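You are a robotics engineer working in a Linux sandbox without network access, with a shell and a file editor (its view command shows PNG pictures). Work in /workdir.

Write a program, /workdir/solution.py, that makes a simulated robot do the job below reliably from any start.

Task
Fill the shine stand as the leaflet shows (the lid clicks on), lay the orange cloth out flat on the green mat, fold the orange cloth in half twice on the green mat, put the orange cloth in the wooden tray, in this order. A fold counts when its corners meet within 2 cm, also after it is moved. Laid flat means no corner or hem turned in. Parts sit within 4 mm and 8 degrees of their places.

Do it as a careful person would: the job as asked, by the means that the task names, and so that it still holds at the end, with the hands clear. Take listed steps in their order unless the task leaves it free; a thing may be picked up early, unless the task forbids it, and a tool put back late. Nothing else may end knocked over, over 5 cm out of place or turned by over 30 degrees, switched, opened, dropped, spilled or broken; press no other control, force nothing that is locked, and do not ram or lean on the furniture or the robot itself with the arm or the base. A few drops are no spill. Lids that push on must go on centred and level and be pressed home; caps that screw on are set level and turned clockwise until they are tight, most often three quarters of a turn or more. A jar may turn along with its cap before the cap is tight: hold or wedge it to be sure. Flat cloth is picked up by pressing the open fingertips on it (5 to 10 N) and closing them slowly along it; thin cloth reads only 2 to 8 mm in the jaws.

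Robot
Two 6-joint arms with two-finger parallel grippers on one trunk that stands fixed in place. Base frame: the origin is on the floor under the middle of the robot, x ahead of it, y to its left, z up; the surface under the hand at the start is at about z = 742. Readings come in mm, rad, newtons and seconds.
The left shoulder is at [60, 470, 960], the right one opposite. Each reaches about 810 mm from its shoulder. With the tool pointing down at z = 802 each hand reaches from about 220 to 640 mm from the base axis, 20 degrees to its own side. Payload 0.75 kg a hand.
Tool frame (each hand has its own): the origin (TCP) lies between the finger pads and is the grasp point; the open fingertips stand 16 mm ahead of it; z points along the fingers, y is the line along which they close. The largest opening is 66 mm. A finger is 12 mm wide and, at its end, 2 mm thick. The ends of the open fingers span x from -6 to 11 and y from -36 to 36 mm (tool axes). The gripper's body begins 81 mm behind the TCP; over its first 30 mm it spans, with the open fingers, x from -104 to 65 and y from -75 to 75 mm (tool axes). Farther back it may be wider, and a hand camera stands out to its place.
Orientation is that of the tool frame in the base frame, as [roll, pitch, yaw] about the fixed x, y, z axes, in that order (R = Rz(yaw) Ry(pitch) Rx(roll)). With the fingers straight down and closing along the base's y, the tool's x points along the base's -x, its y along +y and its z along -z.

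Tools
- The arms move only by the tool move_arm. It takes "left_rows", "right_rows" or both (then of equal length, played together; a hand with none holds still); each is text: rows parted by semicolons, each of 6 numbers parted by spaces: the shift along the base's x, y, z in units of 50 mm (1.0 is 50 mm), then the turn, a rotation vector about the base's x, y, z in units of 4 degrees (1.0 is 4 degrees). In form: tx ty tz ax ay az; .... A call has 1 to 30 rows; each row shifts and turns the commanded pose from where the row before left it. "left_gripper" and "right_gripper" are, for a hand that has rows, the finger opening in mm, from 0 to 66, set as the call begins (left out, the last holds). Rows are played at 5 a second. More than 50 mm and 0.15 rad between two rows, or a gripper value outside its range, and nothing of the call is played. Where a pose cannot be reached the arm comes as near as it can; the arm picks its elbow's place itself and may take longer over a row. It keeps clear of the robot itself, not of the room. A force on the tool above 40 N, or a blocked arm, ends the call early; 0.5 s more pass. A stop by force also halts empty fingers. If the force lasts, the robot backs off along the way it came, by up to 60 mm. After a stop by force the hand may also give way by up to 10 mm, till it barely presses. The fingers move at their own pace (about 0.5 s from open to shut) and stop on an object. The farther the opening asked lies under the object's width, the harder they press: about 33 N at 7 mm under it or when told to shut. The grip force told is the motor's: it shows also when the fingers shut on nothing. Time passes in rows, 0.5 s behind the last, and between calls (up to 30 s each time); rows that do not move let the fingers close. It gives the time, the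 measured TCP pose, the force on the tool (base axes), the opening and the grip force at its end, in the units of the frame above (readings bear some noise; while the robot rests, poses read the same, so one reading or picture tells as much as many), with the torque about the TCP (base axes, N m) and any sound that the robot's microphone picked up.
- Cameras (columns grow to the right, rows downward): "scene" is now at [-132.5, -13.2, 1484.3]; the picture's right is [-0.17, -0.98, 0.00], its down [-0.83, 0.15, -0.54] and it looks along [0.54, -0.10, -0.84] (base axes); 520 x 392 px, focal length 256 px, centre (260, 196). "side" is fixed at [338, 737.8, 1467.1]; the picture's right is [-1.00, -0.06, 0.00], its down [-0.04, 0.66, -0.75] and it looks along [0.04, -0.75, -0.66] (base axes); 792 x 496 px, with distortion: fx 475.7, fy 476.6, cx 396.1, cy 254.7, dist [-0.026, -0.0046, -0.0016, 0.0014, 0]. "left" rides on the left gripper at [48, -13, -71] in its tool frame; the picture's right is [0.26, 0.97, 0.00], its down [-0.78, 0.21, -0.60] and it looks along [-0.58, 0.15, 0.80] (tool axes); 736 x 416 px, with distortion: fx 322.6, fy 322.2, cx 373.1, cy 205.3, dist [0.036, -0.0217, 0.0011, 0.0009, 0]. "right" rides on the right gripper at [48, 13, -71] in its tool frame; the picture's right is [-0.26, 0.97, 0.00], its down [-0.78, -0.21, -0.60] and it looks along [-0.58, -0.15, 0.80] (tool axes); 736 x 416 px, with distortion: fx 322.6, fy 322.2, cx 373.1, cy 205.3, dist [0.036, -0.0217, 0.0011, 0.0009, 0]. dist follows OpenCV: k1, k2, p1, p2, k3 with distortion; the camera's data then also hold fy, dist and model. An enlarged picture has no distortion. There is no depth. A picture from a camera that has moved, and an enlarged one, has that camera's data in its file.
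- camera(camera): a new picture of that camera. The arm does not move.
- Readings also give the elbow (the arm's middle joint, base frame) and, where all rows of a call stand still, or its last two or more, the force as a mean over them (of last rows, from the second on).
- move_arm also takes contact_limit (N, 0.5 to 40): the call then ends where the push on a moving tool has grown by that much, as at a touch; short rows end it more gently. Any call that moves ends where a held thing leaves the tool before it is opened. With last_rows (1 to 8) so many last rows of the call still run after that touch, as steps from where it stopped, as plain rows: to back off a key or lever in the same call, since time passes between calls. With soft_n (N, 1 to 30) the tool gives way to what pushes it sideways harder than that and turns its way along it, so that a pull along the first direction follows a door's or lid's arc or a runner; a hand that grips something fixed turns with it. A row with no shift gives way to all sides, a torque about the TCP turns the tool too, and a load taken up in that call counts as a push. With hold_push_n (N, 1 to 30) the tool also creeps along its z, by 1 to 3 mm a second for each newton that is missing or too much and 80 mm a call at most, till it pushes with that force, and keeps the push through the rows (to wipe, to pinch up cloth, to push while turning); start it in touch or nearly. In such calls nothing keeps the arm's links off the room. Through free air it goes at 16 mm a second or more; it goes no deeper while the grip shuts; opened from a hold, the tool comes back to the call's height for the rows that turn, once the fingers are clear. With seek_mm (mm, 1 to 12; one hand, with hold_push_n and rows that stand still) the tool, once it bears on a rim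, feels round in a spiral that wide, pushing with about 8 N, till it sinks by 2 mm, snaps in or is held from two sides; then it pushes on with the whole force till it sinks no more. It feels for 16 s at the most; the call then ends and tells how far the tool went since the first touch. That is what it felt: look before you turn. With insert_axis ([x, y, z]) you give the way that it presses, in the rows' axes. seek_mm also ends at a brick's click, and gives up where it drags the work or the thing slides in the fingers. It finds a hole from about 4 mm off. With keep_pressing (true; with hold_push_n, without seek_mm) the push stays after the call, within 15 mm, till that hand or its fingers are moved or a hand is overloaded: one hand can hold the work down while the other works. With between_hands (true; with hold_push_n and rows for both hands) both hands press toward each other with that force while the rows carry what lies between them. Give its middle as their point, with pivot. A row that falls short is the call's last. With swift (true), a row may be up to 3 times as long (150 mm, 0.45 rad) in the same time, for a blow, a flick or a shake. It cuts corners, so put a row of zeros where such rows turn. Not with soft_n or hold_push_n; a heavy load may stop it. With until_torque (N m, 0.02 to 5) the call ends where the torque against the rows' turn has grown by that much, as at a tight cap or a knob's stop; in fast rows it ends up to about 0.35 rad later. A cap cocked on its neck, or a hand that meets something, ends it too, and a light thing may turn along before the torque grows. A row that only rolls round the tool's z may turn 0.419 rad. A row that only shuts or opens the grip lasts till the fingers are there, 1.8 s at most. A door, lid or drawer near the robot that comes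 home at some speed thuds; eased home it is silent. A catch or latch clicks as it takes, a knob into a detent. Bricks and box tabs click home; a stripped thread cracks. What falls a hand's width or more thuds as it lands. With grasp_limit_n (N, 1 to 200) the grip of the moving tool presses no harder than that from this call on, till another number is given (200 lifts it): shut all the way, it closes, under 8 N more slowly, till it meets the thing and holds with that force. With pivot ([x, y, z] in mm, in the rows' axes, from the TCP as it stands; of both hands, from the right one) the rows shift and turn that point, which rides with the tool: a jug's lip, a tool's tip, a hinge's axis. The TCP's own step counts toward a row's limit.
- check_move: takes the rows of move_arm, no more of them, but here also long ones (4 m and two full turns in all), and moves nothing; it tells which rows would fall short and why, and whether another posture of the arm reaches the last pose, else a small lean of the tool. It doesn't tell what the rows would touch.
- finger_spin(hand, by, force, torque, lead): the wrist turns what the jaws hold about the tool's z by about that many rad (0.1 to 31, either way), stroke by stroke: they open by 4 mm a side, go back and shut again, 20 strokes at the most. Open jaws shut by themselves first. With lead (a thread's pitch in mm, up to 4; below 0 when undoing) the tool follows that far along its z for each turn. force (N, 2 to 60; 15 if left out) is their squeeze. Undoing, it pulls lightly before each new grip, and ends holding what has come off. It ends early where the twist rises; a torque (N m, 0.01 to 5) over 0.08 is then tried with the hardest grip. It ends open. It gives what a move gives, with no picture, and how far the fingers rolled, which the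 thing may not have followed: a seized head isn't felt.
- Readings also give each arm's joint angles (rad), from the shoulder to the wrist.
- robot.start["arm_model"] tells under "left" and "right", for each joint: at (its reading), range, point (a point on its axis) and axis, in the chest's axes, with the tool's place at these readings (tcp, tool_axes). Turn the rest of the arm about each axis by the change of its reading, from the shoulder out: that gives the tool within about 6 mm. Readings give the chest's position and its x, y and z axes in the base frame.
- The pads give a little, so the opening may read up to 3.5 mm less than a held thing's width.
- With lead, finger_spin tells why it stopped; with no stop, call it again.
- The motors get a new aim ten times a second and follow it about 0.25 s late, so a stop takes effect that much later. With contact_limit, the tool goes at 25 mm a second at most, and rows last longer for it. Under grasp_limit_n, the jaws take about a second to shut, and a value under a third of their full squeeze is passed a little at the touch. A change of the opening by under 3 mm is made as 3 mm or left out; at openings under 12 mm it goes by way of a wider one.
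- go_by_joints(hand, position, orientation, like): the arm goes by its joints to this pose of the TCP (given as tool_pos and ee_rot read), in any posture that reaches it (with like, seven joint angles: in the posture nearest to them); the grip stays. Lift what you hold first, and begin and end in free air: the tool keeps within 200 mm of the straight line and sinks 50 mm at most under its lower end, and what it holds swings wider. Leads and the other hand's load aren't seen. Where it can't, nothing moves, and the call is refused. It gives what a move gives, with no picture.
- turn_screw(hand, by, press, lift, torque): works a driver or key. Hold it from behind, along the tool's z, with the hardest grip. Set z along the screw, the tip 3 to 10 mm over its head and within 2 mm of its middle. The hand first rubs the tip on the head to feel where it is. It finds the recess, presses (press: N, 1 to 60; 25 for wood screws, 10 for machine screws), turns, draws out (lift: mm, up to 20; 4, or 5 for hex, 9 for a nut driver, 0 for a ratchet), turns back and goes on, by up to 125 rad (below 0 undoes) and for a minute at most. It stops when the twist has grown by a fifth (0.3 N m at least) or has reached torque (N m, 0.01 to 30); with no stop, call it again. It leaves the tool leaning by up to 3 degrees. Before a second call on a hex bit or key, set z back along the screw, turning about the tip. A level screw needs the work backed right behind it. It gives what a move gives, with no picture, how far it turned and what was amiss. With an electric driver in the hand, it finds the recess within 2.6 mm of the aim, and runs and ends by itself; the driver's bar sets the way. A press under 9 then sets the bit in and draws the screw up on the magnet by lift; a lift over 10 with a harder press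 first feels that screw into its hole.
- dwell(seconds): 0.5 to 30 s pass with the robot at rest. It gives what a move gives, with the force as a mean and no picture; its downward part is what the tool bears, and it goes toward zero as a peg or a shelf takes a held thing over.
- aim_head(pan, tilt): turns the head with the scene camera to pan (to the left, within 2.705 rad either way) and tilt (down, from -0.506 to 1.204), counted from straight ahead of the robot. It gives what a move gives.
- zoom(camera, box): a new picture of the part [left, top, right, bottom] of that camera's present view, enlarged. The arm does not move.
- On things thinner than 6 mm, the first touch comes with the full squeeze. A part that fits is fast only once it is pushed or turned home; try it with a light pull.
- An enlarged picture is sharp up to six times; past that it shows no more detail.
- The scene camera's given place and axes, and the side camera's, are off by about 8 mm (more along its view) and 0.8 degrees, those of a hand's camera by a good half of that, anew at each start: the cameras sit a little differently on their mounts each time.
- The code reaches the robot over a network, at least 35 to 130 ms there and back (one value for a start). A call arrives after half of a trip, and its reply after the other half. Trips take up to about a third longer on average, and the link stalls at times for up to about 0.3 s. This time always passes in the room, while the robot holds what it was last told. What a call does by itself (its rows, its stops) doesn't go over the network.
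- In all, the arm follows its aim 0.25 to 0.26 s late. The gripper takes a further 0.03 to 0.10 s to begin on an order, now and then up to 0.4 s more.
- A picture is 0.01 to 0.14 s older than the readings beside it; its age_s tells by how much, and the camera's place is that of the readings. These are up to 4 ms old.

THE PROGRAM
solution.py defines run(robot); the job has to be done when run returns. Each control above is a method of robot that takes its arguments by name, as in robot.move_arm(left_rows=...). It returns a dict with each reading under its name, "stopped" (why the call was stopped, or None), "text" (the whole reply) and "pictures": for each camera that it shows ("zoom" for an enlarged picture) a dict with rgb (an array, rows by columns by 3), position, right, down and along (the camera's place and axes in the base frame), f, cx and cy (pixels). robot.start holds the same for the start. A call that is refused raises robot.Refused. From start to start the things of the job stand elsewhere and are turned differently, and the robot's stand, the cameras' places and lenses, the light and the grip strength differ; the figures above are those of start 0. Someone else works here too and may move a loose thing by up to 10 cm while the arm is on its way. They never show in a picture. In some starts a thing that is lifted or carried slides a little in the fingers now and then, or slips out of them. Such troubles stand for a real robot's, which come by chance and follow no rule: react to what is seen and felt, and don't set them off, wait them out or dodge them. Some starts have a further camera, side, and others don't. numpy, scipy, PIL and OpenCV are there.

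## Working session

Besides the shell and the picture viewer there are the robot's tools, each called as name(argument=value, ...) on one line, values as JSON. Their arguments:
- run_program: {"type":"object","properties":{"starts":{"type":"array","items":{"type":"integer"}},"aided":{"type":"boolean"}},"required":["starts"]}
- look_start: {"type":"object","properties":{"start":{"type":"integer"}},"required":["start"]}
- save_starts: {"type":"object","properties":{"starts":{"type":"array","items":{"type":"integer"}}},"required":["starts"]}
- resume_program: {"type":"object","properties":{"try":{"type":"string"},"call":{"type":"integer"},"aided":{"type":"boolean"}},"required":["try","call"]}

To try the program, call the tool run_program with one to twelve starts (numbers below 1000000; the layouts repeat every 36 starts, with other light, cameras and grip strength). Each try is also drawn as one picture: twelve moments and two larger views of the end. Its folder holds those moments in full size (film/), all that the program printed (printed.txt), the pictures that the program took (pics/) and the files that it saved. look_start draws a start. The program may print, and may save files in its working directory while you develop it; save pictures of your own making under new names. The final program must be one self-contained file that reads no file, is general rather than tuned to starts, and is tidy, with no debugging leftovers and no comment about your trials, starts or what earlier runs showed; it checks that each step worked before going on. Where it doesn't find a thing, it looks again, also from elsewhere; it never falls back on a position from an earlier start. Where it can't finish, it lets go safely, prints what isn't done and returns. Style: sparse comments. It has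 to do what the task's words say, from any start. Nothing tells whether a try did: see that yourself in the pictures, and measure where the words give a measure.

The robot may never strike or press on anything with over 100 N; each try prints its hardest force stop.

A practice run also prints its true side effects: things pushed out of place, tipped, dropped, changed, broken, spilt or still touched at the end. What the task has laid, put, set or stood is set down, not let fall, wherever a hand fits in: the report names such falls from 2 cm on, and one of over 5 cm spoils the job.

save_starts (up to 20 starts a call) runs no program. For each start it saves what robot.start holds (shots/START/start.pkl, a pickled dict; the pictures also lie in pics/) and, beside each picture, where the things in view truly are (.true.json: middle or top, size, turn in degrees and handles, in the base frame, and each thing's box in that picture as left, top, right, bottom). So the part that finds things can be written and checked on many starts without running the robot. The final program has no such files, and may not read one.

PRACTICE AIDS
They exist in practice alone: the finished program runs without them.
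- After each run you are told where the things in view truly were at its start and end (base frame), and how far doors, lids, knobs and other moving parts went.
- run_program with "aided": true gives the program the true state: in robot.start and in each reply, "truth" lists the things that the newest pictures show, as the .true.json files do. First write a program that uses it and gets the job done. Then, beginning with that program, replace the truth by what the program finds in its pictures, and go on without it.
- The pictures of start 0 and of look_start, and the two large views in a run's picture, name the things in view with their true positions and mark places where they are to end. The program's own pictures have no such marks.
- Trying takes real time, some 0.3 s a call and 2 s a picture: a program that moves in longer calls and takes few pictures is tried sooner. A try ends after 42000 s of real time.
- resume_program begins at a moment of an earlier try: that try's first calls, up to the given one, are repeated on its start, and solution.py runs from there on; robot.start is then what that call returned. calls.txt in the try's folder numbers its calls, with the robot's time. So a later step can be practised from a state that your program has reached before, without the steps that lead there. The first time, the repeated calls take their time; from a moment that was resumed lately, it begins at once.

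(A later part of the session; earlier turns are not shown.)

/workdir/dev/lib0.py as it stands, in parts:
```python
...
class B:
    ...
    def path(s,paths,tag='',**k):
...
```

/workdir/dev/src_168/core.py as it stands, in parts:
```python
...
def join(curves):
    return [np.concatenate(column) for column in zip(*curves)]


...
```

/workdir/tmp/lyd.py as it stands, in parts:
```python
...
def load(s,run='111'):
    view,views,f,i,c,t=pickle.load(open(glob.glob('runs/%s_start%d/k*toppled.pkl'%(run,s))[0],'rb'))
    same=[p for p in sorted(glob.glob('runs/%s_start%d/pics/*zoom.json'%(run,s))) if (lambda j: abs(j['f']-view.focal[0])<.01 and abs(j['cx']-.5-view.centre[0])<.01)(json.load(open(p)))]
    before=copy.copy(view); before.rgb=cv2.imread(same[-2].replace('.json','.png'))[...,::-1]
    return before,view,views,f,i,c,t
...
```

```bash
cd /workdir && cat > tmp/seq.py <<'E'
import glob,json,sys,os,numpy as np
for d in sorted(glob.glob('runs/168_*')+glob.glob('runs/169_*')+glob.glob('runs/170_*')):
    out=[]
    for f in sorted(glob.glob(d+'/pics/*_left.json')):
        j=json.load(open(f)); out.append((int(os.path.basename(f)[:3]),j))
    if d.endswith('1021'): print(out[-1][1].keys())
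    if len(out)>27: print(d[-4:],' '.join('%d:(%d,%d,%d)'%(n,*j['position']) for n,j in out[6:-1]))
E
python3 tmp/seq.py
```

```text
dict_keys(['position', 'right', 'down', 'along', 'f', 'cx', 'cy', 'fy', 'dist', 'model', 'age_s'])
1024 27:(287,-8,964) 30:(309,39,935) 37:(540,248,954) 40:(499,172,957) 45:(315,140,867) 50:(387,240,957) 52:(333,177,959) 57:(358,157,874) 62:(386,243,956) 64:(333,176,958) 69:(360,157,871) 76:(501,241,870) 79:(506,258,866) 83:(539,278,868) 94:(536,276,876) 100:(302,304,852) 108:(501,242,879) 127:(500,235,896) 133:(435,228,860) 139:(590,270,851) 150:(593,266,866) 156:(276,247,898) 165:(485,153,873) 176:(485,153,909) 182:(382,308,924) 189:(533,138,930) 201:(534,140,927)
1030 27:(237,56,963) 30:(256,104,936) 37:(497,297,952) 40:(451,225,955) 45:(260,209,870) 50:(277,312,958) 52:(212,258,957) 57:(240,264,869) 64:(444,279,866) 67:(497,327,860) 77:(496,327,873) 84:(439,373,866) 92:(470,277,885) 113:(450,286,892) 119:(358,255,872) 127:(541,291,864) 138:(542,291,878) 144:(304,375,913) 152:(447,200,878) 163:(448,196,920) 168:(348,333,948) 176:(497,178,948) 187:(502,182,950)
1031 27:(259,58,963) 30:(277,106,936) 37:(496,292,956) 40:(455,220,961) 45:(276,290,873) 53:(449,281,870) 67:(449,278,878) 72:(466,340,959) 74:(431,265,960) 80:(394,262,867) 88:(477,290,892) 106:(454,286,896) 112:(341,183,873) 121:(547,291,871) 132:(545,287,883) 138:(262,338,916) 147:(451,199,886) 158:(452,198,921) 163:(349,335,948) 170:(504,182,952) 180:(501,184,948)
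1033 27:(330,0,964) 30:(351,42,935) 37:(540,248,954) 40:(500,175,953) 45:(300,141,866) 54:(489,236,864) 66:(488,232,874) 73:(327,228,855) 81:(500,246,876) 100:(500,241,893) 107:(449,164,854) 116:(593,265,854) 130:(596,261,870) 135:(562,270,950) 137:(528,199,955) 142:(563,273,952) 144:(523,198,949) 148:(597,266,868) 156:(598,274,840) 167:(596,271,850) 173:(292,362,900) 182:(484,158,867) 193:(484,160,907) 198:(384,314,922) 205:(535,145,929) 215:(535,143,925)
1035 27:(232,46,963) 30:(253,98,936) 37:(489,281,951) 40:(452,207,952) 45:(363,195,866) 52:(448,286,864) 68:(451,282,876) 75:(464,328,954) 77:(431,255,951) 82:(279,213,976) 86:(272,334,980) 90:(467,314,847) 99:(450,283,874) 117:(450,279,887) 123:(328,288,881) 131:(541,259,876) 142:(540,253,891) 148:(217,365,912) 157:(447,187,875) 166:(447,188,912) 172:(347,344,938) 179:(498,170,946) 190:(501,171,950)
1036 27:(258,39,963) 30:(280,90,936) 37:(496,286,958) 40:(452,214,951) 45:(247,211,871) 53:(449,289,863) 65:(453,286,878) 72:(288,230,849) 77:(466,336,958) 79:(429,262,954) 83:(317,296,957) 86:(257,237,954) 90:(282,240,850) 97:(454,287,879) 114:(452,282,890) 120:(381,228,871) 127:(548,284,867) 139:(548,285,880) 145:(265,360,914) 153:(452,192,879) 162:(453,192,916) 168:(344,352,936) 175:(495,181,939) 188:(493,178,938)
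1037 27:(196,-9,963) 30:(219,41,936) 37:(444,244,954) 40:(396,169,955) 45:(293,49,867) 50:(398,73,953) 52:(336,19,953) 57:(357,51,856) 65:(380,212,853) 77:(377,213,864) 83:(205,210,857) 90:(411,235,885) 108:(399,240,894) 114:(342,189,873) 123:(491,237,866) 134:(493,237,876) 140:(241,337,914) 148:(401,155,883) 159:(402,154,919) 164:(296,298,942) 171:(454,142,952) 185:(458,139,951)
1042 27:(250,5,962) 30:(268,54,936) 37:(506,238,959) 40:(462,175,958) 45:(273,162,875) 50:(288,261,958) 52:(232,214,958) 57:(289,245,872) 67:(453,241,870) 78:(451,239,876) 85:(367,221,860) 93:(460,225,885) 109:(452,238,895) 115:(375,127,875) 124:(545,236,869) 135:(544,237,881) 141:(275,257,911) 148:(449,165,876) 160:(449,166,911) 165:(339,307,932) 173:(491,138,935) 184:(490,134,934)
1043 27:(242,51,964) 30:(265,98,936) 37:(491,290,956) 40:(449,213,953) 45:(269,260,869) 54:(451,296,867) 65:(455,294,880) 71:(255,338,851) 80:(453,284,877) 105:(450,278,893) 110:(462,337,955) 112:(424,260,955) 116:(432,273,873) 125:(446,287,872) 143:(451,279,892) 149:(406,234,873) 158:(541,284,865) 168:(540,285,882) 174:(459,357,910) 183:(446,190,887) 193:(450,191,924) 199:(345,327,945) 207:(500,176,948) 221:(499,172,951)
1046 27:(232,62,966) 30:(254,110,936) 37:(490,292,950) 40:(453,216,959) 45:(302,235,871) 52:(447,281,866) 63:(447,279,878) 70:(473,330,858) 78:(450,280,876) 96:(450,285,894) 103:(403,241,870) 110:(543,288,865) 123:(547,286,881) 128:(520,314,958) 130:(490,239,956) 135:(517,316,954) 137:(484,237,957) 141:(555,302,883) 150:(544,310,856) 162:(547,309,871) 167:(233,350,914) 174:(451,199,880) 185:(451,197,924) 191:(350,335,948) 198:(500,176,950) 210:(503,183,948)
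1049 27:(289,0,963) 30:(310,50,935) 37:(536,239,953) 40:(491,163,948) 45:(306,150,861) 50:(336,234,958) 52:(270,176,952) 57:(310,197,868) 64:(494,240,860) 75:(494,234,870) 82:(560,346,840) 91:(486,240,869) 111:(498,230,890) 117:(408,146,855) 124:(591,250,848) 139:(593,245,864) 145:(294,268,900) 154:(479,148,864) 165:(478,150,900) 170:(377,304,919) 177:(527,131,925) 187:(530,129,924)
1051 27:(204,6,964) 30:(226,57,937) 37:(444,240,958) 40:(396,167,955) 45:(214,107,875) 50:(290,197,959) 52:(219,145,956) 57:(242,112,868) 62:(291,196,956) 64:(221,146,956) 69:(241,113,870) 77:(399,237,865) 80:(452,269,867) 92:(451,267,881) 98:(227,218,863) 107:(434,215,890) 126:(398,238,891) 132:(328,153,869) 139:(490,237,869) 152:(492,229,882) 157:(232,326,914) 166:(404,155,879) 178:(403,150,920) 184:(297,296,946) 191:(457,139,947) 202:(456,139,944)
```

```bash
cd /workdir && sed -n '/    def take(self, part, grip)/,/    def set_aside/p' src/fill.py | grep -v "# DEV"; for x in "168_start1024 45 76" "170_start1051 45 80" "168_start1030 45 64" "169_start1037 45 65" "169_start1042 45 67" "170_start1049 45 64"; do set -- $x; echo "$1: $(awk -v a=$2 -v b=$3 'NR>0 && $1+0>=a-12 && $1+0<=b {printf "%s:%s:%s ", $1,$2,substr($4,1,4)}' runs/$1/calls.txt)"; done
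p=runs/168_start1024/pics; q=runs/170_start1051/pics; r=runs/169_start1033/pics; s=runs/170_start1046/pics; t=runs/169_start1043/pics
python3 dev/mont.py 5 320 $p/{045,052,057,064,069}_left.png $q/{045,052,057,064,069}_left.png $r/{116,130,137,148,167}_left.png $s/{110,123,130,141,162}_left.png $t/{080,105,112,116,143}_left.png
```

```text
    def take(self, part, grip):
        """Grips the part; returns where the tool has come to be on it, or None."""
        rig, arm = self.rig, self.arm
        expected, opening = part.pose, min(66, part.width + 14)
        if not self.travel((expected @ grip).shifted(part.rise * UP), hand_points(66), self.solids(), grip=66):
            self.shunned.append(expected @ grip)
            return None
        view = hand_view(rig, arm)
        turn = 0.03 if part.kind.period else 0
        pose, support = fit_pose([view], part.pieces, expected, [1, 1, 1, 0, 0, turn])
        if support > 0.45 and norm(expected.twist_to(pose) * [1, 1, 1, 0, 0, 60]) < 5:
            part.pose = pose
        else:
            # It has been moved, unless it is found in the same place again.
            again = part.doubted is not None and norm(part.doubted - expected.p) < 3
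            part.doubted = expected.p
            if not again:
                return None
        tool = part.pose @ grip
        rig.move({arm: [tool.shifted((part.rise - 8) * UP)]}, grip=opening)
        rig.settle({arm: tool.shifted((part.rise - 9) * UP)}, 1.5, 2)
        if rig.move({arm: [tool]}, step=8, rest=1) and arm.pose.p[2] < tool.p[2] + 4:
            rig.move({arm: [tool]}, grip=0, grasp_limit_n=25, free=False)
            if abs(arm.opening - (part.kind.height if by_faces(grip) else part.width)) < 5:
                grip = part.pose.inverse() @ arm.pose
                return grip.shifted(-grip.R[:, 1] * ((grip.p - by_faces(grip) * part.middle) @ grip.R[:, 1]))
            rig.move({arm: [tool]}, grip=opening, free=False)
        return None

    def set_aside(self, part, grip, goal):
168_start1024: 33:47.5:move 34:47.6:came 35:50.5:move 36:50.7:zoom 37:57.3:move 38:57.4:came 39:60.7:move 40:60.8:zoom 41:65.1:move 42:65.2:came 43:68.6:move 44:68.8:came 45:71.2:move 46:82.7:move 47:82.8:came 48:85.9:move 49:86.0:zoom 50:90.2:move 51:90.3:came 52:93.8:move 53:93.9:came 54:96.3:move 55:107.5:move 56:107.6:came 57:108.5:move 58:109.9:move 59:111.3:move 60:112.3:move 61:115.4:move 62:115.5:came 63:115.7:zoom 64:118.3:move 65:118.4:came 66:118.6:zoom 67:121.9:move 68:122.0:came 69:122.1:zoom 70:123.5:move 71:124.6:move 72:125.6:move 73:127.0:move 74:128.7:move 75:129.7:move 76:130.6:move 
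170_start1051: 33:44.5:move 34:44.5:came 35:47.1:move 36:47.2:zoom 37:53.7:move 38:53.8:came 39:57.0:move 40:57.0:zoom 41:61.7:move 42:61.8:came 43:65.2:move 44:65.3:came 45:67.8:move 46:78.5:move 47:78.6:came 48:81.8:move 49:81.8:zoom 50:86.6:move 51:86.6:came 52:90.0:move 53:90.1:came 54:92.7:move 55:104.2:move 56:104.3:came 57:105.1:move 58:106.1:move 59:107.5:move 60:108.7:move 61:109.7:move 62:113.0:move 63:113.0:came 64:113.1:zoom 65:117.3:move 66:117.4:came 67:117.5:zoom 68:118.8:move 69:119.8:move 70:120.9:move 71:122.2:move 72:123.4:move 73:124.4:move 74:125.7:move 75:127.5:move 76:127.5:came 77:132.1:move 78:132.2:zoom 79:132.3:zoom 80:138.4:move 
168_start1030: 33:45.8:move 34:45.9:came 35:48.3:move 36:48.5:zoom 37:54.6:move 38:54.7:came 39:57.5:move 40:57.6:zoom 41:62.0:move 42:62.1:came 43:65.5:move 44:65.6:came 45:67.6:move 46:78.2:move 47:78.2:came 48:79.1:move 49:80.5:move 50:81.8:move 51:82.8:move 52:86.4:move 53:86.5:came 54:86.5:zoom 55:91.2:move 56:91.3:came 57:91.4:zoom 58:92.8:move 59:94.4:move 60:95.6:move 61:96.6:move 62:97.4:move 63:99.2:move 64:99.3:came 
169_start1037: 33:46.5:move 34:46.6:came 35:49.2:move 36:49.4:zoom 37:56.7:move 38:56.8:came 39:60.5:move 40:60.5:zoom 41:65.1:move 42:65.2:came 43:68.6:move 44:68.7:came 45:72.0:move 46:84.1:move 47:84.2:came 48:85.0:move 49:86.0:move 50:87.5:move 51:88.8:move 52:89.8:move 53:93.3:move 54:93.4:came 55:93.5:zoom 56:94.8:move 57:95.8:move 58:96.8:move 59:98.2:move 60:99.4:move 61:100.4:move 62:101.8:move 63:103.6:move 64:103.7:came 65:106.7:move 
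169_start1042: 33:44.2:move 34:44.2:came 35:46.8:move 36:46.9:zoom 37:53.4:move 38:53.4:came 39:56.6:move 40:56.6:zoom 41:61.2:move 42:61.2:came 43:64.6:move 44:64.6:came 45:66.9:move 46:79.3:move 47:79.3:came 48:80.1:move 49:81.0:move 50:82.0:move 51:83.4:move 52:84.6:move 53:85.6:move 54:89.9:move 55:90.0:came 56:90.1:zoom 57:91.6:move 58:92.5:move 59:93.5:move 60:94.8:move 61:96.0:move 62:97.0:move 63:97.7:move 64:99.5:move 65:99.5:came 66:102.5:move 67:102.5:zoom 
170_start1049: 33:44.8:move 34:44.8:came 35:47.6:move 36:47.7:zoom 37:54.4:move 38:54.4:came 39:57.6:move 40:57.7:zoom 41:62.1:move 42:62.1:came 43:65.5:move 44:65.6:came 45:68.0:move 46:79.3:move 47:79.4:came 48:80.2:move 49:81.6:move 50:82.9:move 51:83.9:move 52:87.2:move 53:87.2:came 54:87.3:zoom 55:88.7:move 56:89.6:move 57:90.6:move 58:92.0:move 59:93.6:move 60:94.5:move 61:95.5:move 62:97.3:move 63:97.3:came 64:100.6:move 
```

View /workdir/tmp/v.png

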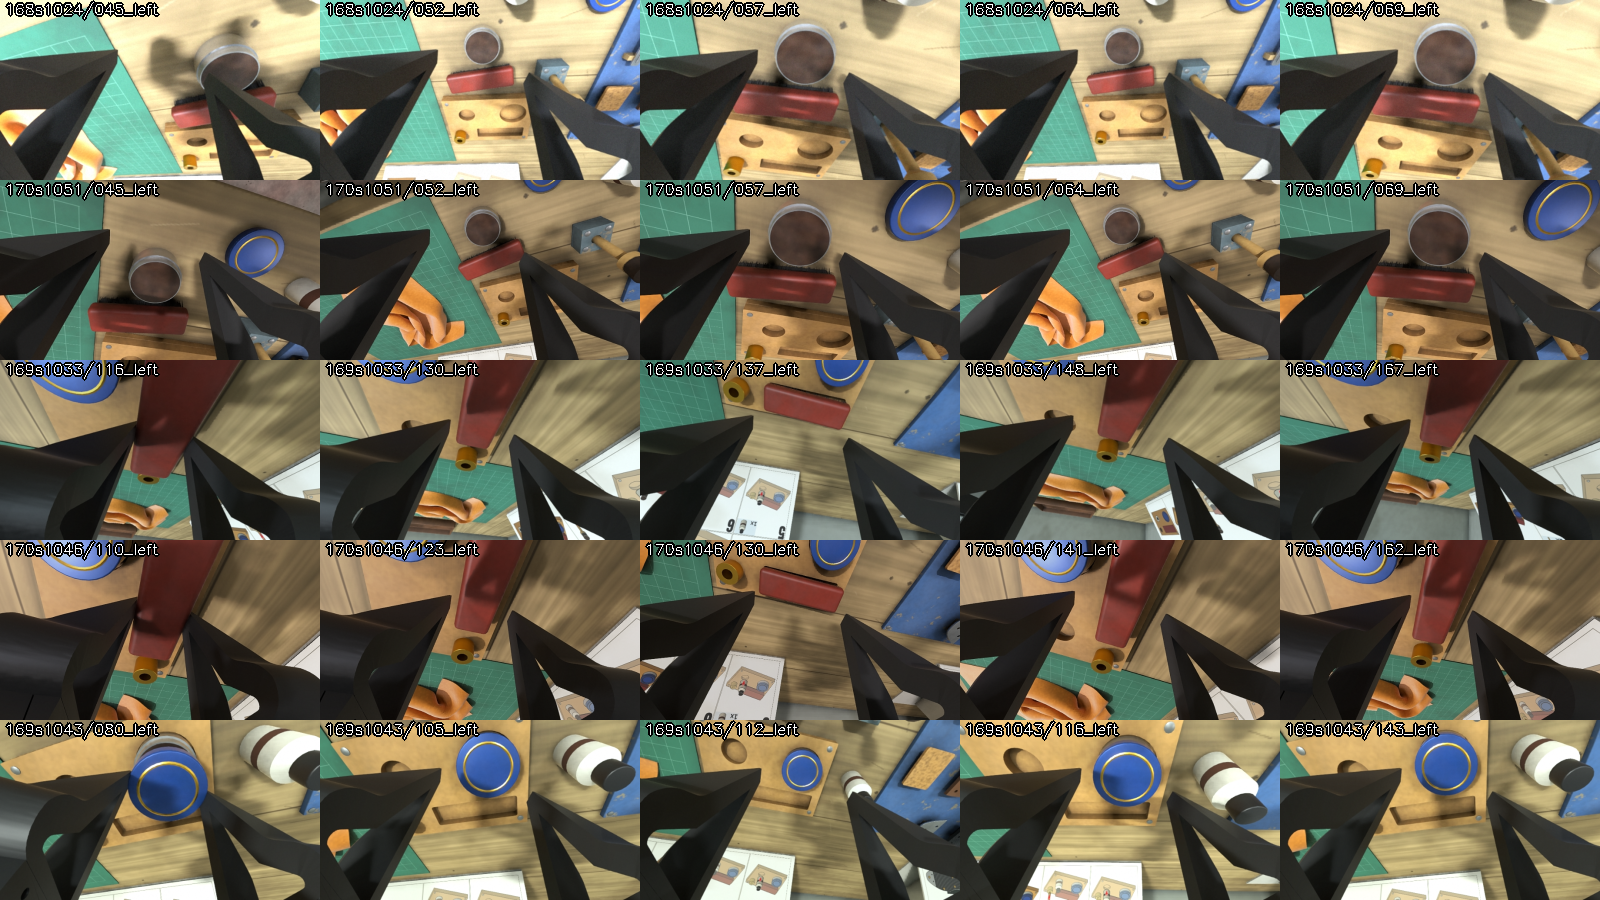

